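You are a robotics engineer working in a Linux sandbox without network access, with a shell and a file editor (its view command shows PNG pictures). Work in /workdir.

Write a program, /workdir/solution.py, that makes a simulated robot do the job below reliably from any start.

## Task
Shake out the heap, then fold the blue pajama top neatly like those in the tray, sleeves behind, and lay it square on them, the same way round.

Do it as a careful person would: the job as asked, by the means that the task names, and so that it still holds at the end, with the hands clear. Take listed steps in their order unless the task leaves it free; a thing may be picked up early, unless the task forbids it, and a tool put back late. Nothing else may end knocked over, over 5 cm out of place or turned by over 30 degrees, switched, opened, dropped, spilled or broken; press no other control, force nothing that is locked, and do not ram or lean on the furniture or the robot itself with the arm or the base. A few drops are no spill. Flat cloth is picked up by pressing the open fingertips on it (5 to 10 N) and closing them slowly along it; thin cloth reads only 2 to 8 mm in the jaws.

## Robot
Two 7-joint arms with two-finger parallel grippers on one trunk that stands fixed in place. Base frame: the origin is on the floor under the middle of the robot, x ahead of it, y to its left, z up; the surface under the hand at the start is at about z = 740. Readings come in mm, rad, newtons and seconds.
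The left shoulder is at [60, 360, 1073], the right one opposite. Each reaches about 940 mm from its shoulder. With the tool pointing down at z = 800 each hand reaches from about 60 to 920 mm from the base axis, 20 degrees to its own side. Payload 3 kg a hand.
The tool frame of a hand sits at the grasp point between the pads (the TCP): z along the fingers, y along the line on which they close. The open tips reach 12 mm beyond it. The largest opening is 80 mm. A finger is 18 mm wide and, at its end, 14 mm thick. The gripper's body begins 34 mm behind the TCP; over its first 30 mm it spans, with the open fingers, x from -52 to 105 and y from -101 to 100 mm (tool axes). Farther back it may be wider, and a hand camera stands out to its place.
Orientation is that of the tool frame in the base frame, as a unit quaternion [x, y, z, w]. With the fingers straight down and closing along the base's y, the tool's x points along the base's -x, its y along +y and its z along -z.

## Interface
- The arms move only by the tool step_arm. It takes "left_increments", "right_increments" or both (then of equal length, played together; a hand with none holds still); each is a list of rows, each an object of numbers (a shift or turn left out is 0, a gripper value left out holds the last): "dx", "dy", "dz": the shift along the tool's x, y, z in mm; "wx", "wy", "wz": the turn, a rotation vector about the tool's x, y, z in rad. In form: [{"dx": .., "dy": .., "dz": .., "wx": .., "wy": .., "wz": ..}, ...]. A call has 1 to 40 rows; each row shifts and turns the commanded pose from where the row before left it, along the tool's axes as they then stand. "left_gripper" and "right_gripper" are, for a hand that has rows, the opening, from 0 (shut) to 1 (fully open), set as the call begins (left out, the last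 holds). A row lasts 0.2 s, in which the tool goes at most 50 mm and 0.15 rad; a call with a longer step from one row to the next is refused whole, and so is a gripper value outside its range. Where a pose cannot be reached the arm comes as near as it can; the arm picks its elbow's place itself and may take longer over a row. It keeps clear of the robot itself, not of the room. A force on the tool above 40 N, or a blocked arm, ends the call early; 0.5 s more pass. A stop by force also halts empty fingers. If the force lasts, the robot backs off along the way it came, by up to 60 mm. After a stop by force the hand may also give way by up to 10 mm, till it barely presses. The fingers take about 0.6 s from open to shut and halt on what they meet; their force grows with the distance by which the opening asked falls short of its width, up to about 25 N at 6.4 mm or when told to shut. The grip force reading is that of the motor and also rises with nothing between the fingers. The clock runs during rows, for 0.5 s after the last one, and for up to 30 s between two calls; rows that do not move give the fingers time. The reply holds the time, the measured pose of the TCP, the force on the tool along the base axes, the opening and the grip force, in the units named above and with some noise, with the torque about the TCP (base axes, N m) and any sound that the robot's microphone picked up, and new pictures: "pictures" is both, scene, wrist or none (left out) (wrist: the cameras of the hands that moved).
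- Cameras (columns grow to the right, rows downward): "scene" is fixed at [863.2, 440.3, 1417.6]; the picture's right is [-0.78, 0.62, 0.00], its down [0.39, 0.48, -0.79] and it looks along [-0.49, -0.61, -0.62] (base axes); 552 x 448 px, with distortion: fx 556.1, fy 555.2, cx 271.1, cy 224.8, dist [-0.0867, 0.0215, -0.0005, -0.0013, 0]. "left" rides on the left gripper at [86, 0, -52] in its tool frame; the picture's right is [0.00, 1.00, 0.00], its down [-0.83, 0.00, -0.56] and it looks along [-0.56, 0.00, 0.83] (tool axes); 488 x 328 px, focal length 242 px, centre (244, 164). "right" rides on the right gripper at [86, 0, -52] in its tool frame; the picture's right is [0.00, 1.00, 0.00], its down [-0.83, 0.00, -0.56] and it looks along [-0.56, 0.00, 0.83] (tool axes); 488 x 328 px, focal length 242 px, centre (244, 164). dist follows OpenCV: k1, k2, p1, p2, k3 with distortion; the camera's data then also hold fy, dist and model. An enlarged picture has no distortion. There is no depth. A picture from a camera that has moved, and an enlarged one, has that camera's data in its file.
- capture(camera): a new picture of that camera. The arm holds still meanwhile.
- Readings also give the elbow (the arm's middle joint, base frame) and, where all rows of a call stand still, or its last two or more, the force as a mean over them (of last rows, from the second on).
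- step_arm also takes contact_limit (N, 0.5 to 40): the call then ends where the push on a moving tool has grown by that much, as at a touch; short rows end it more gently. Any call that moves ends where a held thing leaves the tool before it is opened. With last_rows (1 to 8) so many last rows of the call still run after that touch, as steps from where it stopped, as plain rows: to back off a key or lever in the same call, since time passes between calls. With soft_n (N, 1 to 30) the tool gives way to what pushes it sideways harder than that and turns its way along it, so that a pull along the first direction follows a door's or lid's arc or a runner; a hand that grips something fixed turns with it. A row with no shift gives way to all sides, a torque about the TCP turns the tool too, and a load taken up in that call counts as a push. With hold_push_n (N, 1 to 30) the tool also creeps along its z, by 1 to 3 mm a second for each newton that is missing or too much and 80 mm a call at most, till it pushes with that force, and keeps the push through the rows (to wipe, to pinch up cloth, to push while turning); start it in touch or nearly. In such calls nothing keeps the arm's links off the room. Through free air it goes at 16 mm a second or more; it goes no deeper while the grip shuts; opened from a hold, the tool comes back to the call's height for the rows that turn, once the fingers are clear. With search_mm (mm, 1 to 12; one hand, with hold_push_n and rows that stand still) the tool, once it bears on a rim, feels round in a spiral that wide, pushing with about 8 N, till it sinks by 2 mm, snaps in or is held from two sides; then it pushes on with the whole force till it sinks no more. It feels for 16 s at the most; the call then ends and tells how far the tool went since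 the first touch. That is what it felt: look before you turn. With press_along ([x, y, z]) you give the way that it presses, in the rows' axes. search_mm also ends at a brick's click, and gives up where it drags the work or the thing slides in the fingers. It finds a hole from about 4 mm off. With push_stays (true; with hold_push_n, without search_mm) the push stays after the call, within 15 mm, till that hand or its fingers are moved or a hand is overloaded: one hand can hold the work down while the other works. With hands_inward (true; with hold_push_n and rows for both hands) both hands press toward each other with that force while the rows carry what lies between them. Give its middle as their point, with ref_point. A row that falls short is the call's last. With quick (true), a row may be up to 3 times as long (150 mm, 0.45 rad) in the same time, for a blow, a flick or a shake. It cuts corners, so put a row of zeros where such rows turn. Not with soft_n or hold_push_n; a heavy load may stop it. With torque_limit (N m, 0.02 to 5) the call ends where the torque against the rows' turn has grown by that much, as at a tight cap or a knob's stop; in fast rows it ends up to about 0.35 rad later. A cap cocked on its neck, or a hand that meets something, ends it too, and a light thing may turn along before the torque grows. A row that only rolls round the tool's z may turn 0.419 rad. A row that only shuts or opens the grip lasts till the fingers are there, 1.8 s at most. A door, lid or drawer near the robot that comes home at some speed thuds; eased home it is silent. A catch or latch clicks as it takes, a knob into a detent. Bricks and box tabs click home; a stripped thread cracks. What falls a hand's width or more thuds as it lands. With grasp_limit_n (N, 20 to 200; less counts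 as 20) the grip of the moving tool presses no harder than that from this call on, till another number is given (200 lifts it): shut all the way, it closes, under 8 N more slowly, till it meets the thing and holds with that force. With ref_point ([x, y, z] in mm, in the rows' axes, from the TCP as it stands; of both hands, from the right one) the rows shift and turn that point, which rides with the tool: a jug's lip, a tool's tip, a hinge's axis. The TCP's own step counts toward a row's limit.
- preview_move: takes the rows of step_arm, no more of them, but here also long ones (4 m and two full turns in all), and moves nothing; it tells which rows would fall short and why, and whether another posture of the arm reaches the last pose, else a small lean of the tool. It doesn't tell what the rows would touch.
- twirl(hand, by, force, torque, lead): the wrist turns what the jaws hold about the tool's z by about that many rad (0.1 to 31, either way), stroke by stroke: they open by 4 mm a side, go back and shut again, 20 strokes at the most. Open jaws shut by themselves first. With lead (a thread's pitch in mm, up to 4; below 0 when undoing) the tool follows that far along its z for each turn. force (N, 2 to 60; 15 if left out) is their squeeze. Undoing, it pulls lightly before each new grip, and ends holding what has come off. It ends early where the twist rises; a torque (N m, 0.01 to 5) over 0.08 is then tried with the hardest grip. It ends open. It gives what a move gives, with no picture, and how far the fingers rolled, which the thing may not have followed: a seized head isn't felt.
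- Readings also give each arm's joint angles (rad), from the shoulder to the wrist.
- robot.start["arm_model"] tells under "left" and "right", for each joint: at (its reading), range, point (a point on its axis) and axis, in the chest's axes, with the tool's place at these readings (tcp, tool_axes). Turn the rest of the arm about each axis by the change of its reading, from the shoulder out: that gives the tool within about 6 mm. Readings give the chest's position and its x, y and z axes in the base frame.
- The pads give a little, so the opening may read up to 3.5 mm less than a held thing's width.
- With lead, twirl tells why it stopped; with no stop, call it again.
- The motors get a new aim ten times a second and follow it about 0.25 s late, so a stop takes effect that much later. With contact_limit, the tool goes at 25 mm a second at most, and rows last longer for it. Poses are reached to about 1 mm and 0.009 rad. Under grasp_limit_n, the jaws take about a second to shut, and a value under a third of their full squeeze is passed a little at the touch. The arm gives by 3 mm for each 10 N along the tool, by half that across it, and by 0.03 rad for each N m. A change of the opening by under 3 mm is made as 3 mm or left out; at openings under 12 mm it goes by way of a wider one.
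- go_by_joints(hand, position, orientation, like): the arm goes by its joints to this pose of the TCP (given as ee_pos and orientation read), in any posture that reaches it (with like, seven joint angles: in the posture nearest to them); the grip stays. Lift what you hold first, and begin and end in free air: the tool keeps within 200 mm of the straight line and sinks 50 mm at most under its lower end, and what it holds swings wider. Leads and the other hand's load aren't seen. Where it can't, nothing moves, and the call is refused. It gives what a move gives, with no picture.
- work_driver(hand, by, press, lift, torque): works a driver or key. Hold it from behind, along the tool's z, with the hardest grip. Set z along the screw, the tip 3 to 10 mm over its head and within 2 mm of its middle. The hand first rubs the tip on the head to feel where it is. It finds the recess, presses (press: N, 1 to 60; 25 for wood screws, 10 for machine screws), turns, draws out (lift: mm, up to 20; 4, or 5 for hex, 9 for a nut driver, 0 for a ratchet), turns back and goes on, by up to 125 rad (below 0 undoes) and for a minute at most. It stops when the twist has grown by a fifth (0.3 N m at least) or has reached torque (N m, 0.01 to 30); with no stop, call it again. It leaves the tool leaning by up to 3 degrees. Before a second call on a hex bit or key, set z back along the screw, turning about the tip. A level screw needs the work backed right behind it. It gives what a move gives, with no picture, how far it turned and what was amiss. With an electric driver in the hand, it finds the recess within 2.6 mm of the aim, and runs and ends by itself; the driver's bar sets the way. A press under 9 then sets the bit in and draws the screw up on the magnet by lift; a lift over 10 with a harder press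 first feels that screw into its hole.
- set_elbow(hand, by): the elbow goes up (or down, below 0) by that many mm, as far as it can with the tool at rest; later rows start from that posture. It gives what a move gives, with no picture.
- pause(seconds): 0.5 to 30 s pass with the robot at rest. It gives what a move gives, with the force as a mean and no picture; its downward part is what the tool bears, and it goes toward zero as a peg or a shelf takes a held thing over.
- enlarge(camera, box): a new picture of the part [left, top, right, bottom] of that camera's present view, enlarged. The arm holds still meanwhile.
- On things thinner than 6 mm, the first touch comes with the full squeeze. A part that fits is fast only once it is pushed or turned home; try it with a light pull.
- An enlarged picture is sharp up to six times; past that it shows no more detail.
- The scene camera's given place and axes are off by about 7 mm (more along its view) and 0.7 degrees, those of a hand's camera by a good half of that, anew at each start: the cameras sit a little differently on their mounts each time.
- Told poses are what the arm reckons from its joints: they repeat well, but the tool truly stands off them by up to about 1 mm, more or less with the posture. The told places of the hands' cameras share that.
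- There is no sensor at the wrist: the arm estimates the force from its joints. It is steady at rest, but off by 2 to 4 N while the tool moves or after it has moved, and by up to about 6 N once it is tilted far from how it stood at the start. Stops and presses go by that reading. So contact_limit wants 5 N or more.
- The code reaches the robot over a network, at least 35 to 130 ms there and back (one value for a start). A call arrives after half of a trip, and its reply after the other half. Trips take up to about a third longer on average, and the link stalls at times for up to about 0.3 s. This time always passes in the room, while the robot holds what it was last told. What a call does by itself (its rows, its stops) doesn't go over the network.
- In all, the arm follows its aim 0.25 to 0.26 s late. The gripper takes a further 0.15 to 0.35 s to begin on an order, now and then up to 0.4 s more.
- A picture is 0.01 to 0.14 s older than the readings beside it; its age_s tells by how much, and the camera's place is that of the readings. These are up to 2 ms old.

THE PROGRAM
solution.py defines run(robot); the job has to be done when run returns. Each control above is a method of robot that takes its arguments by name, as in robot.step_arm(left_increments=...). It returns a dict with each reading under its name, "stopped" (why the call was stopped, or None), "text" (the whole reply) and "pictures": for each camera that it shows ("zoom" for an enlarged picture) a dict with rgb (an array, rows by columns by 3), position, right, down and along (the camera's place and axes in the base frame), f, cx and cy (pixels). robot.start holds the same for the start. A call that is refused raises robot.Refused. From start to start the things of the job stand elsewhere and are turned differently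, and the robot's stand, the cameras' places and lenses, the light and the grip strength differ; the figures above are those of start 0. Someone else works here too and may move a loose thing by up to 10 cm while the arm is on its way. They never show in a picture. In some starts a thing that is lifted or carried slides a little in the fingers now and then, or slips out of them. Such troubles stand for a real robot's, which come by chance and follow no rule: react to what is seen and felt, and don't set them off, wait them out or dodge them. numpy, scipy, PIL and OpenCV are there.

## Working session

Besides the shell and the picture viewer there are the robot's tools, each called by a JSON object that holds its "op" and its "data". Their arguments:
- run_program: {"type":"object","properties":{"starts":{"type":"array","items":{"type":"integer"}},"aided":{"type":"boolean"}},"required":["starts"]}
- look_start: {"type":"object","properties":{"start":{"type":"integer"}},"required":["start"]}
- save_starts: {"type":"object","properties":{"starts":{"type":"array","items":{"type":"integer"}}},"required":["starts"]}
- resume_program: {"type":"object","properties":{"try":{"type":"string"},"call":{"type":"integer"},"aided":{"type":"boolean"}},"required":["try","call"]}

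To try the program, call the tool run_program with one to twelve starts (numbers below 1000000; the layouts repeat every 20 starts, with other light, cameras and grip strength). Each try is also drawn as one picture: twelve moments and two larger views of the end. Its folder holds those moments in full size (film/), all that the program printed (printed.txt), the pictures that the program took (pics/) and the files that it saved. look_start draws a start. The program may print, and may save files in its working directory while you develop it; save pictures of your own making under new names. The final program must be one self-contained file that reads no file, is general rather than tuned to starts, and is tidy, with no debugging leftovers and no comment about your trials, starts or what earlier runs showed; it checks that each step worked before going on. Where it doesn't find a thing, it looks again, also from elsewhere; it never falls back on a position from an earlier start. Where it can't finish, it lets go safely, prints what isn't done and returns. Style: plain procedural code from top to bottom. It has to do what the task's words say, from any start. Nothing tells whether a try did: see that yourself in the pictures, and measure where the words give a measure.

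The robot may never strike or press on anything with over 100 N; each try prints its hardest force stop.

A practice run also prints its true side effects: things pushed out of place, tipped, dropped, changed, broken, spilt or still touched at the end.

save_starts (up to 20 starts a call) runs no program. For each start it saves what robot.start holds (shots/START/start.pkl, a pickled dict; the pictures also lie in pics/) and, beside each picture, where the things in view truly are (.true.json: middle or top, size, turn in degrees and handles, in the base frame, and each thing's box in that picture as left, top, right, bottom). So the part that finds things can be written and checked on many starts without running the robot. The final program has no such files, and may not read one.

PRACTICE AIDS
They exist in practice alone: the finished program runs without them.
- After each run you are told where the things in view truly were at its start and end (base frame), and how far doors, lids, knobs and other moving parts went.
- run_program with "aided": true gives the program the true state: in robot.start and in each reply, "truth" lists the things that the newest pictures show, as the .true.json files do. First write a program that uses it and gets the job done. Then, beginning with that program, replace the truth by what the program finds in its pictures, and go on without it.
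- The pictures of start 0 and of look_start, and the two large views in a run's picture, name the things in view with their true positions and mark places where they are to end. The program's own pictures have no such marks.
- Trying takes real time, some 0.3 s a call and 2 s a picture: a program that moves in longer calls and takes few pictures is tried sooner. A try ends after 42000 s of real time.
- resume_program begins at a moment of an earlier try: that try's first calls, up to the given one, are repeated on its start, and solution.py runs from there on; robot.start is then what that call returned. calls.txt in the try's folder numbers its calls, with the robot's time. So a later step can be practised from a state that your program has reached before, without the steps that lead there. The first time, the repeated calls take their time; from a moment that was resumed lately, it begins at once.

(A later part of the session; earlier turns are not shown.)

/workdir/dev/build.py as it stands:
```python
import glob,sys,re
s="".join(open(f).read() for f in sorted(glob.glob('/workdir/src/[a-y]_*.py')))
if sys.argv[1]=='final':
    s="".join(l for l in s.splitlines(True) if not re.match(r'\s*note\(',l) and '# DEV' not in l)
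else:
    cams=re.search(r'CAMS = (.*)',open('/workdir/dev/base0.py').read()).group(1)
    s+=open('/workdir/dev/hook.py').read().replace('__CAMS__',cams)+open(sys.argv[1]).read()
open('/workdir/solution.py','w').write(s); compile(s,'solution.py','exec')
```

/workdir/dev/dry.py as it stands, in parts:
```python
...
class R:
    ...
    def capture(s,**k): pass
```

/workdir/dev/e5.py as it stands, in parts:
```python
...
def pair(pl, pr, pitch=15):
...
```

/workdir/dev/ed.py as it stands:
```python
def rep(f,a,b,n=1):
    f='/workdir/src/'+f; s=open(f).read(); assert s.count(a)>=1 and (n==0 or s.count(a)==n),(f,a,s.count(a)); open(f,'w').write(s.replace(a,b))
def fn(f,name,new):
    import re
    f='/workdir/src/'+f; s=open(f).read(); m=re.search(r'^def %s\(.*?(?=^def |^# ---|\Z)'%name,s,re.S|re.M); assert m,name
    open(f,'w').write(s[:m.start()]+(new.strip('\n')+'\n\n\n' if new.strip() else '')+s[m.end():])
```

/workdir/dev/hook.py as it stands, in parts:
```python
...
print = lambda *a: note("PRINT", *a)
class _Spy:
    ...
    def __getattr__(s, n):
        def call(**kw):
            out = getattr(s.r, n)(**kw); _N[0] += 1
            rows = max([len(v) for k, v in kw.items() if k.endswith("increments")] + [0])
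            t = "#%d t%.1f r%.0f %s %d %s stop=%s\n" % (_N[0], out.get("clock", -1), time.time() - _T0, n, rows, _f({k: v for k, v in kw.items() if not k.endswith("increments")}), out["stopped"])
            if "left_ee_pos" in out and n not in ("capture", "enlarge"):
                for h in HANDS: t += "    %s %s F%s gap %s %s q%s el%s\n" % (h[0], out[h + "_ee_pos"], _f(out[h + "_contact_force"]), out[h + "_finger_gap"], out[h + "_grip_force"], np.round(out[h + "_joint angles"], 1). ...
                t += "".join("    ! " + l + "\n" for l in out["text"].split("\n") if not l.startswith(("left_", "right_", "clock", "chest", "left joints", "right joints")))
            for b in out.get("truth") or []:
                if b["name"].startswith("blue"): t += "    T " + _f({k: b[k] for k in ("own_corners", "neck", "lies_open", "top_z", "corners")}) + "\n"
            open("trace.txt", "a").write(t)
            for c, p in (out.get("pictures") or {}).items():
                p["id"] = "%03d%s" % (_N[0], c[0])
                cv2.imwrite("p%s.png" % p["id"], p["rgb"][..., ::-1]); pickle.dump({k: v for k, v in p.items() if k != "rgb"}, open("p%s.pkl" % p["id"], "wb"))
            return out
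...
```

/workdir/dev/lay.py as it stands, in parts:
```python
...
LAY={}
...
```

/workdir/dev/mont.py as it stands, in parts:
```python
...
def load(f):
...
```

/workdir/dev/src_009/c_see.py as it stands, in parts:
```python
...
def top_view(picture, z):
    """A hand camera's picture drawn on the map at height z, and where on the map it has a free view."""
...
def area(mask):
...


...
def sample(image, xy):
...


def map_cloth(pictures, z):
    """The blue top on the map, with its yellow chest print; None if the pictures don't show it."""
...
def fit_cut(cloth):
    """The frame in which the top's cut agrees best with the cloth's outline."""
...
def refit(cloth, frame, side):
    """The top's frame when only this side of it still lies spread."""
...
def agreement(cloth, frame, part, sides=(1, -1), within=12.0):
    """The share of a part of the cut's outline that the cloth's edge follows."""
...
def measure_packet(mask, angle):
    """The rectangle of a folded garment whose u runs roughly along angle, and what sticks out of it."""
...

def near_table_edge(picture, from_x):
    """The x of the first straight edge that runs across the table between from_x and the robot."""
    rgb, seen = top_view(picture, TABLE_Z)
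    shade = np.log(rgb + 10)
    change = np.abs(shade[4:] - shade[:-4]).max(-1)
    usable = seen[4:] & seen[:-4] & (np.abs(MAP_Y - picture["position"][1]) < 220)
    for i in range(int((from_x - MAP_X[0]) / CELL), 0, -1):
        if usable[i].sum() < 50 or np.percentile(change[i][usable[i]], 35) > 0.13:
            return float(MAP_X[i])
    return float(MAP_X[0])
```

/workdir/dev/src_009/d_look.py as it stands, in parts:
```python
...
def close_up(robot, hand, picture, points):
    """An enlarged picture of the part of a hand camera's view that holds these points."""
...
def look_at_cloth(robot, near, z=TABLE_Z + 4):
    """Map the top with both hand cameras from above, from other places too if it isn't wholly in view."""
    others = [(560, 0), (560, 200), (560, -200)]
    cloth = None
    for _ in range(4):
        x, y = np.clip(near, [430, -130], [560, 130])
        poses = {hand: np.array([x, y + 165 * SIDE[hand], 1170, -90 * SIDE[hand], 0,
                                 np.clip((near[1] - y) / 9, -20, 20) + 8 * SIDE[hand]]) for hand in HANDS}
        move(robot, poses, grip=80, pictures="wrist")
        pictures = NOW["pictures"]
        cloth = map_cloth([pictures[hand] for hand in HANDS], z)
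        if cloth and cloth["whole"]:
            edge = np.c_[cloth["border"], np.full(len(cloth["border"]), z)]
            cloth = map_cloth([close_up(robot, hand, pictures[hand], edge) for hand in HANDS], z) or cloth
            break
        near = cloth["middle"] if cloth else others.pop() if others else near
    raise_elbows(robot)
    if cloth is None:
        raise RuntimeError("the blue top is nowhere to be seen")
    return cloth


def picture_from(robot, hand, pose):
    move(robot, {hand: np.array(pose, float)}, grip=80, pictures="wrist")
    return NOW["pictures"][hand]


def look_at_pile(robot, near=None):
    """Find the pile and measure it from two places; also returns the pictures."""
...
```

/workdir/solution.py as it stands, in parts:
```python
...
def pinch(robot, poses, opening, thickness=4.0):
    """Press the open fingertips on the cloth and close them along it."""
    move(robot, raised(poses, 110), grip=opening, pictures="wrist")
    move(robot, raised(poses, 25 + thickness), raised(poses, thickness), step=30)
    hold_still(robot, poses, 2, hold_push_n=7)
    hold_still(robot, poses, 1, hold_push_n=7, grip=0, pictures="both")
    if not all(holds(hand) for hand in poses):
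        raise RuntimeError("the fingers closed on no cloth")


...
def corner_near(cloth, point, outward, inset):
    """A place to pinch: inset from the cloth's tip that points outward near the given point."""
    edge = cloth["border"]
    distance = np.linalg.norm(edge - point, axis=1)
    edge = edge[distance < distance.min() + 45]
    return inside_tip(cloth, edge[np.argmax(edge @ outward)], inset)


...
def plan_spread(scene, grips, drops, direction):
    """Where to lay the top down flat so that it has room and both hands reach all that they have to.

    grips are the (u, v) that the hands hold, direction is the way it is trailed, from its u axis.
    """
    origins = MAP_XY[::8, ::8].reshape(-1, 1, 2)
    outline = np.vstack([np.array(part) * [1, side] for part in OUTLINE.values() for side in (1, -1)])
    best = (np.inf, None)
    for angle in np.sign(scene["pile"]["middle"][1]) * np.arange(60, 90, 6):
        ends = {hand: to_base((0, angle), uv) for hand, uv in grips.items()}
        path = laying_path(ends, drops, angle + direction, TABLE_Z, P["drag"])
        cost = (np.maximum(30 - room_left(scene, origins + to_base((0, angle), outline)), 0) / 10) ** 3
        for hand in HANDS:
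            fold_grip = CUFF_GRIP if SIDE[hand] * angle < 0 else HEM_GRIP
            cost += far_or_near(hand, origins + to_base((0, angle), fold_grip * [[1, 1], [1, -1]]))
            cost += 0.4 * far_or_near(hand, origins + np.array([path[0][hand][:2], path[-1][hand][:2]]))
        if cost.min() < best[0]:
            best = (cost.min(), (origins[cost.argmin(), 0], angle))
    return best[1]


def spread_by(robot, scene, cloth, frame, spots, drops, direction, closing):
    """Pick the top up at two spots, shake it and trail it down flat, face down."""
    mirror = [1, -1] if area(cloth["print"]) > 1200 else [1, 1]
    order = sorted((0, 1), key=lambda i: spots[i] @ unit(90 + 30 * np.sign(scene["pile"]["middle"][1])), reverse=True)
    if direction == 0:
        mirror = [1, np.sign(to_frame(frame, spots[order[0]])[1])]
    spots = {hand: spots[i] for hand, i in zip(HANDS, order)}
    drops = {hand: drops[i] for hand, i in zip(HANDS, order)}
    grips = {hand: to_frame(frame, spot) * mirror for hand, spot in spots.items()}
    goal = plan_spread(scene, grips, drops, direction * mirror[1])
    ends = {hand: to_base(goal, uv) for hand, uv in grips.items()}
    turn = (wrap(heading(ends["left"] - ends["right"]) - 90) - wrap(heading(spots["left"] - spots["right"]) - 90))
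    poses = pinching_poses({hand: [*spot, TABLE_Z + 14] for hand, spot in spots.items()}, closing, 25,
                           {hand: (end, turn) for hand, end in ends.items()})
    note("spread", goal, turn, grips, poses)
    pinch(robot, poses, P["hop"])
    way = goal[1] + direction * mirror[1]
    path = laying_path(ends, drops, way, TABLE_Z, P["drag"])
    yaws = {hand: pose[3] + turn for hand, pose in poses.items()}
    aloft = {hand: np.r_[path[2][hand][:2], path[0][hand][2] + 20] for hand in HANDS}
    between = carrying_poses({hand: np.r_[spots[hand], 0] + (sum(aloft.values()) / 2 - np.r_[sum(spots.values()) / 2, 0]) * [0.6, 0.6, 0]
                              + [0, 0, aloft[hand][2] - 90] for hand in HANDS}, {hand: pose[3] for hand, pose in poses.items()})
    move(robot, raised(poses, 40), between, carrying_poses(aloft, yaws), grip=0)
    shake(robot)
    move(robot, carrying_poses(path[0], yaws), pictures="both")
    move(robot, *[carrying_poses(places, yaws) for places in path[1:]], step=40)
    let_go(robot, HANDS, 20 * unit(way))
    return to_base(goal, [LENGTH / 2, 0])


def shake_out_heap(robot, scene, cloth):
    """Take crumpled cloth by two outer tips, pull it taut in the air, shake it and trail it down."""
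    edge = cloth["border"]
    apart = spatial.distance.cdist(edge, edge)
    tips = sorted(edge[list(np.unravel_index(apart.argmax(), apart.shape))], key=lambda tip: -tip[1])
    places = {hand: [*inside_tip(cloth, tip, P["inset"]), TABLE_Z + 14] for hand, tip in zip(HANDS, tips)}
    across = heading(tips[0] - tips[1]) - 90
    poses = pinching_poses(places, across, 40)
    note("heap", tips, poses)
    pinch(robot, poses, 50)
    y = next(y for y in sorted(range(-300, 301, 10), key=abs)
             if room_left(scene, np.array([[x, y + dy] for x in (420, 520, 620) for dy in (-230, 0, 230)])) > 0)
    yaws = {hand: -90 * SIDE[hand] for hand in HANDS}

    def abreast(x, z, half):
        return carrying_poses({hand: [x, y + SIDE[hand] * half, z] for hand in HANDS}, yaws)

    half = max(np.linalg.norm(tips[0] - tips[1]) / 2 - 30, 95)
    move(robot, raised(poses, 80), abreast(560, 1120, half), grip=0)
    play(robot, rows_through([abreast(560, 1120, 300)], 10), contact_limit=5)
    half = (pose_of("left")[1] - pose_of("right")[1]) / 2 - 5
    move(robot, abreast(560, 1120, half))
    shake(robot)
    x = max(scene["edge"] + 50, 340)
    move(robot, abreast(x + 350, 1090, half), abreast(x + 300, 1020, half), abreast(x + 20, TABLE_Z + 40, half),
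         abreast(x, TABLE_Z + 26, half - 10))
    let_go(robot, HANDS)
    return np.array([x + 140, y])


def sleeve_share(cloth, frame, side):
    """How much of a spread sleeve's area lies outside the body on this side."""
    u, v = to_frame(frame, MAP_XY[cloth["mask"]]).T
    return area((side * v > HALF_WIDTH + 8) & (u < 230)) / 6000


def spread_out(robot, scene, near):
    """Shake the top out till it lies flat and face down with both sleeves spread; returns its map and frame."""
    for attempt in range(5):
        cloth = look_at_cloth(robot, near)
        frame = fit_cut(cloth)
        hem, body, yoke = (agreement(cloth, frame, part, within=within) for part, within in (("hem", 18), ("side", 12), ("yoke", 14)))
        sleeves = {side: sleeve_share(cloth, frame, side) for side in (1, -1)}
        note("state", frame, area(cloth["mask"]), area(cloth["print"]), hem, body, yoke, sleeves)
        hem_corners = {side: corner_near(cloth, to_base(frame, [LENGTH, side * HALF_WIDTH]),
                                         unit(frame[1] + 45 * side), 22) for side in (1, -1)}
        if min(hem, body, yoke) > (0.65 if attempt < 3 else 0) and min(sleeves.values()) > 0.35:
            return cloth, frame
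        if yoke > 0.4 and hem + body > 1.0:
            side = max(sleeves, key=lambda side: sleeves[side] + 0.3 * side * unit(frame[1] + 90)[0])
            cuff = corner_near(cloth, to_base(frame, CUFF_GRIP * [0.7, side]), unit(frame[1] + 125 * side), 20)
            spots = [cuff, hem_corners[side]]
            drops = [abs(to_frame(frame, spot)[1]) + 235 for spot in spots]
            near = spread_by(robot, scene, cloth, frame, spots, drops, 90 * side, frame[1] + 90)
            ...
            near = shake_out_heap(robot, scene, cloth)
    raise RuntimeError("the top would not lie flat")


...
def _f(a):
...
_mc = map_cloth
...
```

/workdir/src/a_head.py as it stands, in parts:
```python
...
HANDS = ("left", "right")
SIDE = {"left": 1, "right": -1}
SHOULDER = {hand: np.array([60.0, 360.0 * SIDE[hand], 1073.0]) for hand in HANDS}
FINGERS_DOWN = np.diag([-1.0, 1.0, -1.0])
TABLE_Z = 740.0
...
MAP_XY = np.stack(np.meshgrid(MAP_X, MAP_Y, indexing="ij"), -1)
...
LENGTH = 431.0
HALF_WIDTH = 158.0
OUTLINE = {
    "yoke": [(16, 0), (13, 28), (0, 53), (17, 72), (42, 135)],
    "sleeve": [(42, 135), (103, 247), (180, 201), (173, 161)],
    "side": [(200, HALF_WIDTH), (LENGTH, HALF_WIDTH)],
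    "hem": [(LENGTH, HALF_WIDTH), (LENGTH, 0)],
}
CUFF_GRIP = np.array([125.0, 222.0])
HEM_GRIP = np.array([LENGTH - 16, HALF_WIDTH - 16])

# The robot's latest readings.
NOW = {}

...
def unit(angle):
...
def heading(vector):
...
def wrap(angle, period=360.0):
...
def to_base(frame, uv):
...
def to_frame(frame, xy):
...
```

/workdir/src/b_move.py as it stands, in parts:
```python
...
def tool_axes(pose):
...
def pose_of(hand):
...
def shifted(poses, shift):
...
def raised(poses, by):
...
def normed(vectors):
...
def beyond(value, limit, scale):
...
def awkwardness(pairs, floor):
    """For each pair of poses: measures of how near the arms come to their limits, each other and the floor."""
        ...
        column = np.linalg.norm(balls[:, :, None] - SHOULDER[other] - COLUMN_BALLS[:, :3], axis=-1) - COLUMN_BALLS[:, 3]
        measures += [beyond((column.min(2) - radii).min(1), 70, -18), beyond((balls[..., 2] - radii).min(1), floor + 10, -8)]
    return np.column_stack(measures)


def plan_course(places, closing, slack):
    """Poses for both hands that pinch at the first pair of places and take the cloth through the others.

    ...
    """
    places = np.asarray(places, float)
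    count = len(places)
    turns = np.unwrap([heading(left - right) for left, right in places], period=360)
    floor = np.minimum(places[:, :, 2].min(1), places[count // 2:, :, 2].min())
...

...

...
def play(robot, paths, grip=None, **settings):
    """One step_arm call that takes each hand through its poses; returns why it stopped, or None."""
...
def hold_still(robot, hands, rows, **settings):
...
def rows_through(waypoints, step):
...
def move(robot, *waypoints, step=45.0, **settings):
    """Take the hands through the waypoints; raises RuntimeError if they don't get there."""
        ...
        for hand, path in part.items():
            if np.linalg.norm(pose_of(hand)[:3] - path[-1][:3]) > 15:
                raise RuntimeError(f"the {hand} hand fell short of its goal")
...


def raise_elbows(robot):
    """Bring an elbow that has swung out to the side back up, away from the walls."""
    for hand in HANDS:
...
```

View /tmp/m.png

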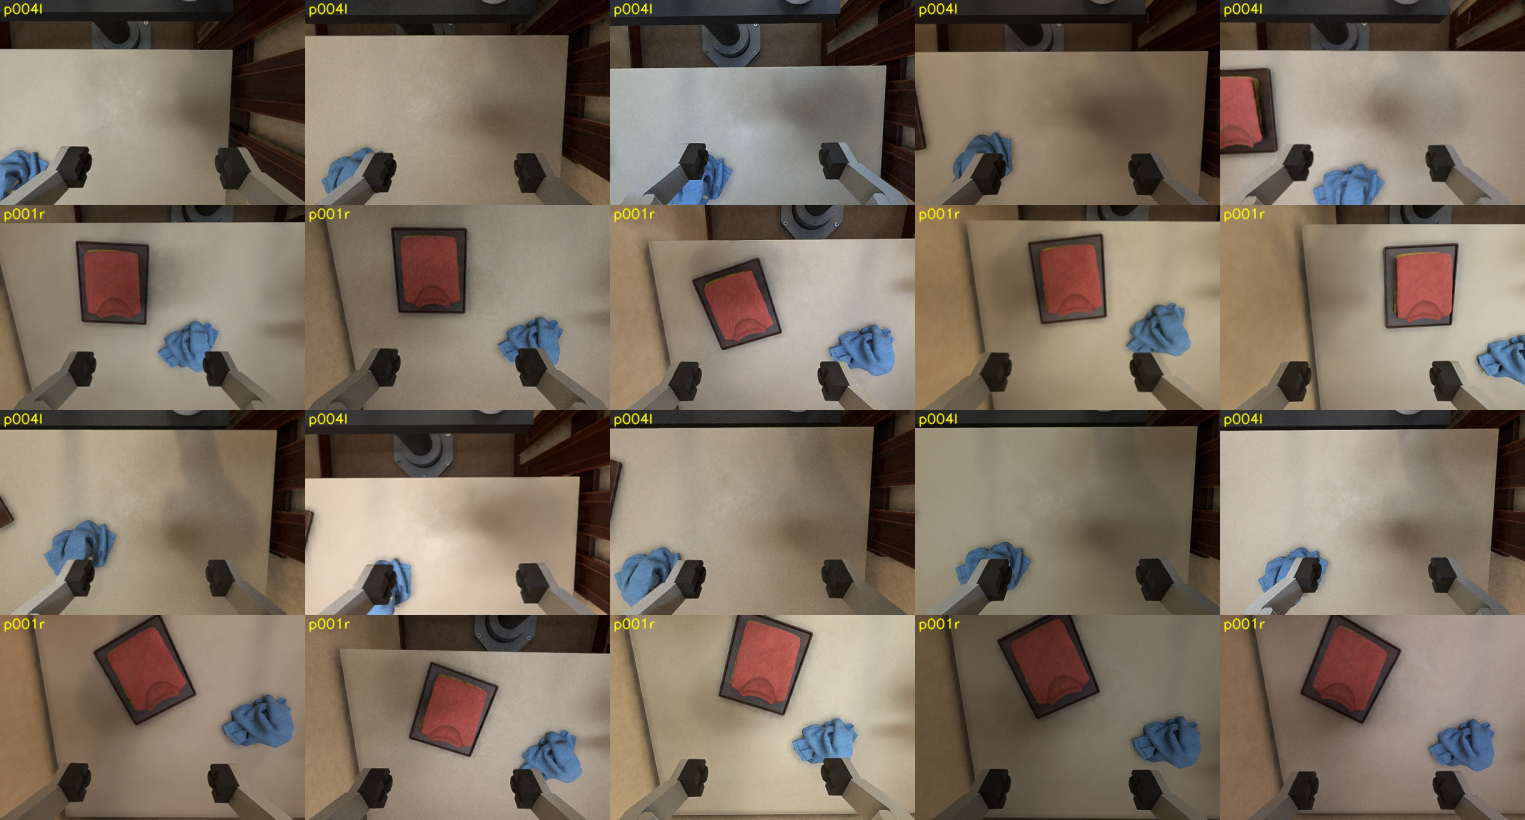

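```bash
cd /workdir; python3 - <<'E'
exec(open('/workdir/dev/ed.py').read())
rep('a_head.py','''# The robot's latest readings.
NOW = {}''','''# The robot's latest readings, and what it has seen of the pile and the table.
NOW = {}
SCENE = {}''')
rep('b_move.py','''beyond((balls[..., 2] - radii).min(1), floor + 10, -8)]''','''beyond((balls[..., 2] - radii).min(1), floor + 10, -8),
                     beyond((balls[..., 1] + radii).max(1), SCENE["left"], 20), beyond((balls[..., 1] - radii).min(1), SCENE["right"], -20)]''')
rep('b_move.py','''            if np.linalg.norm(pose_of(hand)[:3] - path[-1][:3]) > 15:''','''            if np.linalg.norm(pose_of(hand)[:3] - path[-1][:3]) > 8:  # DEV
                note("SHORT", hand, pose_of(hand), path[-1])  # DEV
                play(robot, {h: p[:40] for h, p in rows_through([{h: p[-1] for h, p in part.items()}], step).items()}, **settings)  # DEV
            if np.linalg.norm(pose_of(hand)[:3] - path[-1][:3]) > 35:''')
fn('b_move.py','raise_elbows','''
def go_to(robot, poses):
    """Take the empty hands to poses in free air, and leave the arms with their elbows up and their wrists unwound."""
    play(robot, {hand: path[:40] for hand, path in rows_through([poses], 45).items()}, grip=80)
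    for hand, pose in poses.items():
        joints = NOW[hand + "_joint angles"]
        if max(abs(joints[2]), abs(joints[4])) > 0.7 or np.linalg.norm(pose_of(hand) - pose) > 10:
            bearing = np.radians(heading(pose[:2] - SHOULDER[hand][:2]))
            like = [-SIDE[hand] * bearing, 0, 0, 2.0, 0, 1.2, SIDE[hand] * (np.radians(pose[3]) - bearing)]
            NOW.update(robot.go_by_joints(hand=hand, position=pose[:3].tolist(), like=[float(angle) for angle in like],
                                          orientation=Rotation.from_matrix(tool_axes(pose)).as_quat().tolist()))
''')
fn('c_see.py','near_table_edge','''
def table_edge(picture, start, direction):
    """The first straight edge that runs across the table, going from start in this direction."""
    rgb, seen = top_view(picture, TABLE_Z)
    uv = np.stack(np.meshgrid(np.arange(0, 900, 2), np.arange(-150, 150, 2), indexing="ij"), -1)
    points = to_base((start, direction), uv)
    shade = np.stack([np.log(sample(rgb[..., i], points) + 10).reshape(uv.shape[:2]) for i in range(3)], -1)
    change = np.percentile(np.abs(shade[4:] - shade[:-4]).max(-1), 35, axis=1)
    ends = (change > 0.13) | (sample(seen, points).reshape(uv.shape[:2])[4:].mean(1) < 0.7)
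    return to_base((start, direction), [2 * np.argmax(np.r_[ends, True]) + 4, 0])
''')
rep('d_look.py','''        move(robot, poses, grip=80, pictures="wrist")
        pictures = NOW["pictures"]
''','''        go_to(robot, poses)
        pictures = {hand: robot.capture(camera=hand)["pictures"][hand] for hand in HANDS}
''')
rep('d_look.py','''    raise_elbows(robot)
''','')
rep('d_look.py','''    move(robot, {hand: np.array(pose, float)}, grip=80, pictures="wrist")
    return NOW["pictures"][hand]''','''    go_to(robot, {hand: np.array(pose, float)})
    return robot.capture(camera=hand)["pictures"][hand]''')
open('src/d_look.py','a').write('''def survey(robot):
    """Find the pile, the table's near edge and how far to each side the arms have room."""
    SCENE["pile"] = look_at_pile(robot)
    y = SCENE["pile"]["middle"][1]
    tray_side, free_side = HANDS if y > 0 else HANDS[::-1]
    start = np.array([500.0, 250 * SIDE[free_side]])
    picture = picture_from(robot, free_side, [520, 280 * SIDE[free_side], 1170, 0, -30, 0])
    SCENE["edge"] = table_edge(picture, start, 180)[0]
    SCENE[free_side] = table_edge(picture, start, 90 * SIDE[free_side])[1]
    SCENE[tray_side] = SIDE[tray_side] * max(abs(y) + 200, 480)

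''')
E
cat > src/e_work.py <<'E'

# ---------------------------------------------------------------- handling cloth

def holds(hand):
    return NOW[hand + "_finger_gap"] > 0.5


def at_height(spots, z):
    return np.c_[spots, np.broadcast_to(z, 2)]


def left_first(spots):
    """The order in which two spots go to the left and the right hand."""
    return np.argsort(-np.asarray(spots) @ unit(90 + 30 * np.sign(SCENE["pile"]["middle"][1])))


def swing(start, end):
    """Pairs of places that lead from one pair to another while the line between them turns evenly."""
    spans = [pair[0] - pair[1] for pair in (start, end)]
    turn = wrap(heading(spans[1]) - 90) - wrap(heading(spans[0]) - 90)
    count = int(max(abs(turn) / 25, np.linalg.norm(end - start, axis=1).max() / 150)) + 1
    places = []
    for share in np.arange(1, count + 1) / count:
        span = np.r_[to_base((0, share * turn), spans[0][:2]), share * spans[1][2]]
        places.append(((1 - share) * start + share * end).mean(0) + np.outer([0.5, -0.5], span))
    return places


def trail(ends, drops, direction, surface, drag):
    """Pairs of places that trail hanging cloth down onto a surface, heading in a direction, till the hands are at their ends.

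    drops tells how far the cloth hangs down below each hand; drag is how far it slides on the surface.
    """
    least = min(drops)
    more = np.asarray(drops) - least
    places = []
    for to_go, to_drag, slope in ((1, 1, 90), (0.85, 0.5, 85), (0.5, 0.25, 70), (0.25, 0.25, 45), (0, 0, 0)):
        back = least * to_go + drag * to_drag + more * (1 - unit(slope)[0])
        places.append(at_height(ends - np.outer(back, unit(direction)), surface + 25 + (least - 20) * to_go + more * unit(slope)[1]))
    return places


def leave(place, direction, stroke):
    """Two pairs of places: the open fingers stroke the pinched edge out, and rise."""
    stroked = place + np.r_[stroke * unit(direction), P["sz"]]
    return [stroked, stroked + np.outer([20, -20], normed(place[0] - place[1])) + [0, 0, 80]]


def pinch(robot, poses, opening, thickness=4.0):
    """Press the open fingertips on the cloth and close them along it."""
    above = {hand: pose + np.r_[[0, 0, 50] - 70 * tool_axes(pose)[:, 2], 0, 0, 0] for hand, pose in poses.items()}
    move(robot, above, grip=opening, pictures="wrist")
    move(robot, raised(poses, 25 + thickness), raised(poses, thickness), step=30)
    hold_still(robot, poses, 2, hold_push_n=7)
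    hold_still(robot, poses, 1, hold_push_n=7, grip=0, pictures="both")
    if not all(holds(hand) for hand in poses):
        raise RuntimeError("the fingers closed on no cloth")


def let_go(robot, waypoints, opening=40):
    hold_still(robot, HANDS, 1, grip=opening, pictures="both")
    move(robot, *waypoints, step=25)


def shake(robot):
    poses = {hand: pose_of(hand) for hand in HANDS}
    across = 25 * unit(heading(poses["left"] - poses["right"]) + 90)
    beats = [[*across, 70], [0, 0, -15]] * 3 + [[0, 0, 0]]
    stopped = play(robot, {hand: [shifted(poses, beat)[hand] for beat in beats] for hand in HANDS}, quick=True)
    if stopped:
        raise RuntimeError(stopped)


def corner_near(cloth, point, outward, inset):
    """A place to pinch: inset from the cloth's tip that points outward near the given point."""
    edge = cloth["border"]
    distance = np.linalg.norm(edge - point, axis=1)
    edge = edge[distance < distance.min() + 45]
    return inside_tip(cloth, edge[np.argmax(edge @ outward)], inset)


def inside_tip(cloth, tip, inset):
    points = MAP_XY[cloth["mask"]]
    return tip + inset * unit(heading(points[np.linalg.norm(points - tip, axis=1) < 45].mean(0) - tip))


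def edge_spot(cloth, point, outward, inset):
    """A place to pinch: inset from where the line through the point leaves the cloth toward the heading outward."""
    u, v = to_frame((point, outward), MAP_XY[cloth["mask"]]).T
    return point + (u[np.abs(v) < np.abs(v).min() + 3].max() - inset) * unit(outward)


def room_left(points):
    """How far the points keep from the tray and from the table's edges."""
    pile = SCENE["pile"]
    u, v = np.moveaxis(to_frame((pile["middle"], pile["frame"][1]), points), -1, 0)
    from_tray = np.maximum(np.abs(u) - pile["length"] / 2, np.abs(v) - pile["width"] / 2) - 40
    from_walls = np.minimum(SCENE["left"] - points[..., 1], points[..., 1] - SCENE["right"]) - 170
    return np.minimum.reduce([from_tray, from_walls, points[..., 0] - SCENE["edge"]]).min(-1)


def far_or_near(hand, places):
    distance = np.linalg.norm(places[..., :2] - SHOULDER[hand][:2], axis=-1)
    return np.sum((np.maximum(distance - 680, 0) / 60) ** 3 + (np.maximum(380 - distance, 0) / 50) ** 3, -1)


def plan_spread(grips, drops, direction):
    """Where to lay the top down flat so that it has room and both hands reach all that they have to.

    grips are the (u, v) that the hands hold, direction is the way it is trailed, from its u axis.
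    """
    origins = MAP_XY[::6, ::6].reshape(-1, 1, 2)
    outline = np.vstack([np.array(part) * [1, side] for part in OUTLINE.values() for side in (1, -1)])
    best = (np.inf, None)
    for angle in np.sign(SCENE["pile"]["middle"][1]) * np.arange(60, 90, 6):
        places = trail(to_base((0, angle), grips), drops, angle + direction, TABLE_Z, P["drag"])
        cost = (np.maximum(25 - room_left(origins + to_base((0, angle), outline)), 0) / 10) ** 3
        cost += beyond(abs(angle), 60, 10) + beyond(np.abs(origins[:, 0, 1]), 200, 100)
        for i, hand in enumerate(HANDS):
            fold_grip = CUFF_GRIP if SIDE[hand] * angle < 0 else HEM_GRIP
            cost += far_or_near(hand, origins + to_base((0, angle), fold_grip * [[1, 1], [1, -1]]))
            cost += 0.4 * far_or_near(hand, origins + np.array([places[0][i, :2], places[-1][i, :2]]))
        if cost.min() < best[0]:
            best = (cost.min(), (origins[cost.argmin(), 0], angle))
    return best[1]


def spread_by(robot, cloth, frame, spots, drops, direction):
    """Pick the top up at two spots, shake it and trail it down flat, face down."""
    order = left_first(spots)
    spots, drops = np.array(spots)[order], np.array(drops)[order]
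    grips = to_frame(frame, spots)
    mirror = np.sign(grips[0, 1]) if direction == 0 else -1 if area(cloth["print"]) > 1200 else 1
    goal = plan_spread(grips * [1, mirror], drops, direction * mirror)
    way = goal[1] + direction * mirror
    laying = trail(to_base(goal, grips * [1, mirror]), drops, way, TABLE_Z, P["drag"])
    aloft = at_height(laying[2][:, :2], laying[0][:, 2] + 20)
    lifting = [at_height(spots, TABLE_Z + 14), at_height(spots, TABLE_Z + 60)]
    lifting += swing(lifting[-1] + [0, 0, 150], aloft)
    course, worst = plan_course(lifting + laying + leave(laying[-1], way, 30), frame[1] + 90, 25)
    note("spread", worst, goal, grips)
    pinch(robot, course[0], 32)
    move(robot, *course[1:len(lifting)], grip=0)
    shake(robot)
    move(robot, course[-7])
    move(robot, *course[-6:-2], step=40)
    let_go(robot, course[-2:])
    return to_base(goal, [LENGTH / 2, 0])


def shake_out_heap(robot, cloth):
    """Take crumpled cloth by two outer tips, pull it taut in the air, shake it and trail it down."""
    edge = cloth["border"]
    apart = spatial.distance.cdist(edge, edge)
    tips = sorted(edge[list(np.unravel_index(apart.argmax(), apart.shape))], key=lambda tip: -tip[1])
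    spots = np.array([inside_tip(cloth, tip, 24) for tip in tips])
    y = min(range(-300, 301, 10), key=lambda y: abs(y) - 10 * min(0, room_left(
        np.array([[x, y + dy] for x in (420, 520, 620) for dy in (-230, 0, 230)]))))

    def abreast(x, z, half):
        return np.array([[x, y + half, z], [x, y - half, z]])

    half = max(np.linalg.norm(tips[0] - tips[1]) / 2 - 30, 95)
    places = [at_height(spots, TABLE_Z + 14), at_height(spots, TABLE_Z + 94), abreast(560, 1120, half)]
    course, worst = plan_course(places, heading(tips[0] - tips[1]) - 90, 30)
    note("heap", worst, course)
    pinch(robot, course[0], 50)

    def upright(*place):
        return {hand: np.r_[at, -90 * SIDE[hand], 0, 0] for hand, at in zip(HANDS, abreast(*place))}

    move(robot, course[1], upright(560, 1120, half), grip=0)
    for _ in range(3):
        play(robot, rows_through([upright(560, 1120, 300)], 10), contact_limit=5)
        before, half = half, (pose_of("left")[1] - pose_of("right")[1]) / 2 - 5
        move(robot, upright(560, 1120, half))
        if half > 190 or half < before + 6:
            break
    shake(robot)
    x = max(SCENE["edge"] + 50, 340)
    move(robot, upright(x + 350, 1090, half), upright(x + 300, 1020, half), upright(x + 20, TABLE_Z + 40, half),
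         upright(x, TABLE_Z + 26, half - 10))
    let_go(robot, [upright(x, TABLE_Z + 125, half - 10)])
    return np.array([x + 140, y])


def sleeve_share(cloth, frame, side):
    """How much of a spread sleeve's area lies outside the body on this side."""
    u, v = to_frame(frame, MAP_XY[cloth["mask"]]).T
    return area((side * v > HALF_WIDTH + 8) & (u < 230)) / 6000


def spread_out(robot, near):
    """Shake the top out till it lies flat and face down with both sleeves spread; returns its map and frame."""
    for attempt in range(5):
        cloth = look_at_cloth(robot, near)
        frame = fit_cut(cloth)
        hem, body, yoke = (agreement(cloth, frame, part, within=within) for part, within in (("hem", 18), ("side", 12), ("yoke", 14)))
        sleeves = {side: sleeve_share(cloth, frame, side) for side in (1, -1)}
        note("state", frame, area(cloth["mask"]), area(cloth["print"]), hem, body, yoke, sleeves)
        hem_corners = {side: corner_near(cloth, to_base(frame, [LENGTH, side * HALF_WIDTH]),
                                         unit(frame[1] + 45 * side), 22) for side in (1, -1)}
        if min(hem, body, yoke) > (0.65 if attempt < 3 else 0) and min(sleeves.values()) > 0.2:
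            return cloth, frame
        if yoke > 0.4 and hem + body > 1.0:
            side = max(sleeves, key=lambda side: sleeves[side] + 0.3 * side * unit(frame[1] + 90)[0])
            cuff = corner_near(cloth, to_base(frame, CUFF_GRIP * [0.7, side]), unit(frame[1] + 125 * side), 20)
            spots = [cuff, hem_corners[side]]
            drops = [abs(to_frame(frame, spot)[1]) + 235 for spot in spots]
            near = spread_by(robot, cloth, frame, spots, drops, 90 * side)
        elif hem + body > 1.3:
            near = spread_by(robot, cloth, frame, list(hem_corners.values()), [LENGTH - 15] * 2, 0)
        else:
            near = shake_out_heap(robot, cloth)
    raise RuntimeError("the top would not lie flat")


def fold_over(robot, spots, line, inward, opening, thickness, pile_up):
    """Pinch the cloth at two spots and turn it over the line through a point, toward the heading inward."""
    spots = np.array(spots)[left_first(spots)]
    radii = (line - spots) @ unit(inward) - opening / 2
    places = [at_height(spots + np.outer(radii * (1 - unit(angle)[0]), unit(inward)),
                        TABLE_Z + 14 + 0.75 * radii * unit(angle)[1] + pile_up * angle / 180) for angle in (0, 35, 70, 110, 145, 180)]
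    course, worst = plan_course(places + leave(places[-1], inward, P["stroke"]), inward, 8)
    note("fold", worst, course[0], course[-3])
    pinch(robot, course[0], opening, thickness)
    move(robot, *course[1:-2], step=20, grip=0, pictures="both")
    let_go(robot, course[-2:])


def fold_up(robot, cloth, frame):
    width, length = SCENE["pile"]["width"] + 4, SCENE["pile"]["length"] + 8
    near_side = 1 if frame[1] > 0 else -1
    for side in (near_side, -near_side):
        outward = frame[1] + 90 * side
        hem = corner_near(cloth, to_base(frame, [LENGTH, side * HALF_WIDTH]), unit(frame[1] + 45 * side), 24)
        cuff = corner_near(cloth, to_base(frame, CUFF_GRIP * [0.8, side]), unit(outward + 5 * side), 20)
        fold_over(robot, [edge_spot(cloth, spot, outward, P["sin"]) for spot in (cuff, hem)], to_base(frame, [0, side * (width / 2 + 4)]),
                  outward + 180, P["op"], 4, 16)
        cloth = look_at_cloth(robot, cloth["middle"])
        if side == near_side:
            frame = refit(cloth, frame, -side)
    strip = measure_packet(cloth["mask"], frame[1])
    note("strip", strip)
    frame = strip["frame"]
    spots = [edge_spot(cloth, to_base(frame, [0, side * (strip["width"] / 2 - 20)]), frame[1], P["hin"]) for side in (1, -1)]
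    fold_over(robot, spots, to_base(frame, [length + 7, 0]), frame[1] + 180, P["hop"], 8, 24)
    cloth = look_at_cloth(robot, cloth["middle"], TABLE_Z + 10)
    packet = measure_packet(cloth["mask"], frame[1])
    note("packet", packet)
    return packet


def transfer_course(packet):
    pile = SCENE["pile"]
    end = P["end"]
    u = packet["length"] - P["tin"] if end > 0 else P["tin"]
    held = u - end * P["top"] / 2
    drop = held if end > 0 else packet["length"] - held
    half = packet["width"] / 2 - P["tv"]
    spots = to_base(packet["frame"], [[u, half], [u, -half]])
    spots = spots[left_first(spots)]
    way = pile["frame"][1] + 90 - 90 * end
    ends = to_base(pile["frame"], [[held + (pile["length"] - packet["length"]) / 2, v] for v in (-half, half)])
    laying = trail(ends, [drop] * 2, way, pile["z"] + 12, 25)
    peel = -end * drop * unit(packet["frame"][1])
    top = pile["z"] + drop + 55
    lifting = [at_height(spots, TABLE_Z + 14), at_height(spots + 0.25 * peel, TABLE_Z + 0.65 * drop), at_height(spots + 0.75 * peel, top)]
    lifting += swing(lifting[-1], at_height(laying[0][:, :2], top))
    return plan_course(lifting + laying + leave(laying[-1], way, P["stroke"]), packet["frame"][1], 8)


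def lay_on_pile(robot, packet):
    pile = SCENE["pile"]
    course, worst = transfer_course(packet)
    note("carry", worst, course[0], course[-7], course[-3])
    pinch(robot, course[0], P["top"], 10)
    move(robot, *course[1:3], step=25, grip=0, pictures="both")
    move(robot, *course[3:-7], step=25, pictures="both")
    move(robot, *course[-7:-2], step=20, pictures="both")
    let_go(robot, course[-2:], 50)
    go_to(robot, {"left": np.array([480, 150, 1050, -70, 0, 0.0]), "right": raised(course[-1], 100)["right"]})
    x, y = pile["middle"]
    picture = picture_from(robot, "right", [x + 40, y, 1050, 0, -26, 0])
    cloth = map_cloth([picture], pile["z"] + 12)
    note("final", measure_packet(cloth["mask"], pile["frame"][1]), pile)
    close_up(robot, "right", picture, at_z(to_base(pile["frame"], [[u, v] for u in (-20, 240) for v in (-110, 110)]), 800))  # DEV
    picture = picture_from(robot, "right", [x + 30, y + 200, 870, 90, 0, -25])  # DEV
    close_up(robot, "right", picture, at_z(to_base(pile["frame"], [[u, v] for u in (-20, 240) for v in (-130, 130)]), 795))  # DEV


def at_z(p, z): return np.c_[p, np.full(len(p), z)]  # DEV
def run(robot):
    NOW.update(robot.start)
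    survey(robot)
    note("scene", SCENE)
    cloth, frame = spread_out(robot, np.array([560, 0]))
    packet = fold_up(robot, cloth, frame)
    lay_on_pile(robot, packet)
E
cat > dev/off.py <<'E'
import glob,time
P={}
exec("".join(open(f).read() for f in sorted(glob.glob('/workdir/src/[a-y]_*.py'))))
exec(open('/workdir/dev/lay.py').read())
def note(*a): pass
EDGE={0:176,12:168,14:174,16:322,19:272,2:272,3:224,4:322,7:170,8:266}
def setup(k):
    m,h=LAY[k]['pile']
    SCENE.update(pile=dict(frame=(m+108*unit(h),h+180),length=216,width=174,z=780,middle=m),edge=EDGE.get(k,m[0]-205),left=m[1]+1020,right=-max(abs(m[1])+200,480))
E
cat > /tmp/t.py <<'E'
exec(open('/workdir/dev/off.py').read())
P.update(drag=50,sz=0,stroke=45,tv=20)
def show(c,w,idx):
    pr=np.array([[p[h] for h in HANDS] for p in c]); fl=np.minimum(pr[:,:,2].min(1),pr[len(pr)//2:,:,2].min()); a=awkwardness(pr,fl); i,j=np.unravel_index(a.argmax(),a.shape)
    return '%.1f@%d,%d '%(w,i-len(c),j)+' '.join('/'.join('%.0f'%v for v in pr[n,h,3:]) for n in idx for h in(0,1))
for k in range(20):
    setup(k); grips=HEM_GRIP*[[1,1],[1,-1]]; goal=plan_spread(grips,[416]*2,0); t=time.time()
    lay=trail(to_base(goal,grips),[416]*2,goal[1],TABLE_Z,50); y=max(LAY[k]['pile'][0][1]+380,0); x=max(SCENE['edge']+50,340)+235
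    sp=np.array([[x,y+140],[x,y-140]]); lf=[at_height(sp,754),at_height(sp,800)]; lf+=swing(lf[-1]+[0,0,150],at_height(lay[2][:,:2],lay[0][:,2]+20))
    o=show(*plan_course(lf+lay+leave(lay[-1],goal[1],30),90,25),[])
    print(k,goal[0].round(),goal[1],'spread',o,end='')
    for e,ti,to in((1,14,40),(-1,32,46)):
        P.update(end=e,tin=ti,top=to); print('|',show(*transfer_course(dict(frame=goal,length=228,width=188)),[0,-3] if k in(7,8,16,19) else []),end='')
    print(' t%.1f'%(time.time()-t))
E
OMP_NUM_THREADS=1 python3 /tmp/t.py
```

```text
0 [360. 268.] -60.0 spread 0.1@-12,8 | 2.3@-1,30 | 2.7@-8,23  t2.4
1 [468. 388.] -72.0 spread 0.3@-7,22 | 1.4@-2,28 | 0.5@-14,4  t1.8
2 [492. 280.] -72.0 spread 1.2@-2,0 | 1.2@-2,24 | 1.0@-2,0  t2.3
3 [432. 268.] -66.0 spread 0.7@-2,0 | 1.3@-7,0 | 5.7@-2,0  t2.6
4 [576. 304.] -84.0 spread 2.2@-2,0 | 6.5@-7,0 | 10.9@-2,0  t2.6
5 [492. 280.] -72.0 spread 1.2@-2,0 | 1.3@-1,30 | 1.0@-7,30  t2.2
6 [492. 292.] -72.0 spread 2.1@-2,0 | 0.8@-2,24 | 0.8@-3,24  t2.1
7 [360. 244.] -60.0 spread 0.2@-2,0 | 7.6@-2,5 -144/-12/-9 35/10/7 -100/-2/-16 79/-18/21| 1.2@-2,24 -150/-12/-7 27/10/5 -106/-10/-14 71/-3/16 t1.9
8 [492. 280.] -72.0 spread 1.2@-2,0 | 12.0@-7,0 -166/-9/-2 18/13/4 -96/17/-18 88/-13/14| 18.8@-2,0 -166/1/0 18/21/7 -96/23/-24 88/-10/17 t2.4
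9 [444. 268.] -66.0 spread 1.2@-2,0 | 2.1@-2,28 | 1.5@-2,24  t2.1
10 [576. 304.] -84.0 spread 2.2@-2,0 | 3.3@-7,0 | 7.5@-2,0  t2.4
11 [432. 304.] -66.0 spread 0.3@-2,0 | 1.4@-2,28 | 0.3@-7,5  t2.3
12 [360. 244.] -60.0 spread 0.2@-2,0 | 4.1@-2,23 | 5.0@-8,23  t2.4
13 [468. 280.] -72.0 spread 1.1@-2,0 | 1.3@-2,24 | 1.5@-2,0  t2.6
14 [360. 244.] -60.0 spread 0.2@-2,0 | 6.6@-7,0 | 10.6@-2,0  t1.9
15 [540. 340.] -78.0 spread 1.8@-2,0 | 0.7@-8,0 | 2.2@-2,0  t2.4
16 [576. 304.] -84.0 spread 2.1@-2,0 | 3.0@-3,0 -188/-13/2 14/14/3 -85/22/-15 117/-17/6| 9.3@-2,0 -179/-15/-0 10/13/2 -76/27/-13 113/-1/17 t2.5
17 [480. 352.] -72.0 spread 0.3@-7,22 | 0.7@-2,15 | 0.3@-8,5  t1.7
18 [420. 304.] -66.0 spread 0.2@-2,0 | 2.4@-2,28 | 0.3@-7,5  t1.9
19 [516. 412.] -78.0 spread 0.6@-7,4 | 0.4@-2,5 -167/-14/-3 13/13/3 -85/-12/-11 95/-4/-1| 3.7@-14,4 -166/-12/-3 31/16/10 -84/-8/-11 113/1/2 t1.8
```

```bash
cd /workdir; python3 - <<'E'
exec(open('/workdir/dev/ed.py').read())
rep('b_move.py','''def plan_course(''','''def within_reach(pair):
    """A pair of places, drawn in together if one of them lies beyond its arm's reach."""
    for place, hand in zip(pair, HANDS):
        arm = place - SHOULDER[hand]
        excess = np.linalg.norm(arm[:2]) - np.sqrt(REACH ** 2 - arm[2] ** 2)
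        pair = pair - max(excess, 0) * np.r_[normed(arm[:2]), 0]
    return pair


def plan_course(''')
rep('b_move.py','''    places = np.asarray(places, float)
''','''    places = np.array([places[0], *map(within_reach, places[1:])])
''')
rep('a_head.py','''FINGERS_DOWN =''','''REACH = 930.0
FINGERS_DOWN =''')
E
cat > dev/v3.py <<'E'
def variant(k):
    i = [0, 3, 7, 12, 8, 2, 14, 16, 19, 4, 10, 1].index(k)
    end = [1, -1][i % 2]; j = i // 2
    top, tin = [[(40, 14), (32, 10)], [(46, 32), (40, 36)]][i % 2][j % 2]
    op, sin = [(30, 15), (26, 9)][i // 3 % 2]; hop, hin = [(30, 10), (36, 16), (26, 14)][i % 3]
    return dict(drag=50, end=end, top=top, tin=tin, tv=20, op=op, sin=sin, hop=hop, hin=hin, stroke=45, sz=[-6, 4][i // 6])
E
python3 dev/build.py dev/v3.py; cat > dev/dry.py <<'E'
import os; os.chdir('/tmp')
exec(open('/workdir/solution.py').read())
import builtins,glob
VERB=[1]
def note(*a):
    if VERB[0]: builtins.print(" ".join(_f(x) for x in a)[:200])
NOW.update(pickle.load(open('/workdir/shots/0/start.pkl','rb')))
def PIC(d,i):
    p=pickle.load(open(f'/workdir/runs/{d}/p{i}.pkl','rb')); p['rgb']=cv2.imread(f'/workdir/runs/{d}/p{i}.png')[...,::-1].copy(); return p
def MAPS(d):
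    return [_mc([PIC(d,i) for i in r[1:]],float(r[0])) for r in map(str.split,open(f'/workdir/runs/{d}/maps.txt')) if r[1].endswith('z')]
class R:
    Refused=KeyError
    def step_arm(s,**kw):
        o={'stopped':None}
        for h in HANDS:
            p=np.array(NOW[h+'_ee_pos']); A=Rotation.from_quat(NOW[h+'_orientation']).as_matrix()
            rows=kw.get(h+'_increments',[]); assert len(rows)<=40
            for r in rows:
                v=list(r.values()); assert kw.get('quick') or (np.linalg.norm(v[:3])<=50 and np.linalg.norm(v[3:])<=.15),v
                p=p+A@v[:3]; A=A@Rotation.from_rotvec(v[3:]).as_matrix()
            o[h+'_ee_pos']=p; o[h+'_orientation']=Rotation.from_matrix(A).as_quat()
        return o
    def capture(s,camera): return {'pictures':{camera:PIC('009_start8','095r')}}
    def enlarge(s,camera,box): return {'pictures':{'zoom':PIC('009_start8','096z')}}
E
cat > /tmp/t.py <<'E'
exec(open('/workdir/dev/dry.py').read())
for k in (8,3,16,2,19,0,4,7,12,14):
    p=PIC(f'009_start{k}','004l'); s=np.array([450.,250]); builtins.print(k,table_edge(p,s,180)[0],table_edge(p,s,90)[1],end='; ')
P.update(variant(3)); M=MAPS('009_start3')
look_at_cloth=lambda *a: M.pop(0)
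m=np.array([432.,-449]); SCENE.update(pile=dict(frame=(m+108*unit(2),182),length=216,width=174,z=780,middle=m),edge=224,left=600,right=-650)
r=R(); c,f=spread_out(r,np.array([560,0])); lay_on_pile(r,fold_up(r,c,f))
E
OMP_NUM_THREADS=1 python3 /tmp/t.py
```

```text
8 270.0 500.0; 3 228.0 596.0; 16 326.0 644.0; 2 276.0 1146.0; 19 276.0 1146.0; 0 180.0 638.0; 4 326.0 640.0; 7 174.0 594.0; 12 172.0 658.0; 14 178.0 642.0; state [[624 232] -64] 29516 0 0.38 0.36 0 {1:0 -1:0}
heap 0.16 [{left:[650 2.77 754 -78 1.75 -8] right:[708 -189 754 103 -0.83 4]} {left:[650 2.77 834 -78 1.12 -8] right:[708 -189 834 103 -0.29 4]} {left:[560 95 1120 -95 1.01 -7] right:[560 -95 1120 86 
state [[165 17] 1.13] 92824 0 1.00 0.95 0 {1:0.23 -1:0.44}
spread 0.61 [[432 268] -66] [[410 142] [409 -146]]
state [[462 272] -74] 140012 0 1.00 0.96 1.00 {1:0.45 -1:0.48}
fold 0.21 {left:[310 130 754 -74 -1.39 5] right:[438 -168 754 106 0.00 -0.01]} {left:[458 172 770 -89 -0.35 1.13] right:[504 -150 770 91 0.00 -0.00]}
fold 0 {left:[667 188 754 -76 0.00 0.00] right:[686 -95 754 104 0.00 0.00]} {left:[522 152 770 -56 -0.00 0.00] right:[639 -107 770 124 0.00 -0.00]}
strip {frame:[[466 274] -76] length:442 width:193 excess:5 fill:0.98}
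fold 1.13 {left:[645 -113 754 -164 -1.68 -0.56] right:[500 -162 754 17 10 3]} {left:[560 216 778 -173 -13 -1.33] right:[409 189 778 9 13 7]}
packet {frame:[[464 258] -76] length:229 width:195 excess:3 fill:0.95}
carry 5 {left:[547 246 754 -166 -12 -3] right:[397 208 754 15 12 3]} {left:[290 -376 971 -88 -24 -14] right:[295 -532 971 93 -1.99 20]} {left:[489 -369 817 -88 18 -19] right:[494 -525 817 93 -1.31 17]
final {frame:[[601 -540] 161] length:220 width:193 excess:16 fill:0.88} {frame:[[540 -445] 182] length:216 width:174 z:780 middle:[432 -449]}
```

```bash
cd /workdir; python3 - <<'E'
exec(open('/workdir/dev/ed.py').read())
rep('c_see.py','np.arange(0, 900, 2)','np.arange(0, 440, 2)')
rep('b_move.py','def plan_course(places, closing, slack):','def plan_course(places, closing, slack, turning=True):')
rep('b_move.py','''    turns = np.unwrap(''','''    turns = turning * np.unwrap(''')
rep('e_work.py','''P["stroke"]), inward, 8)''','''P["stroke"]), inward, 8, turning=False)''')
E
python3 dev/build.py dev/v3.py; OMP_NUM_THREADS=1 python3 /tmp/t.py | grep -c .
```

```text
12
```

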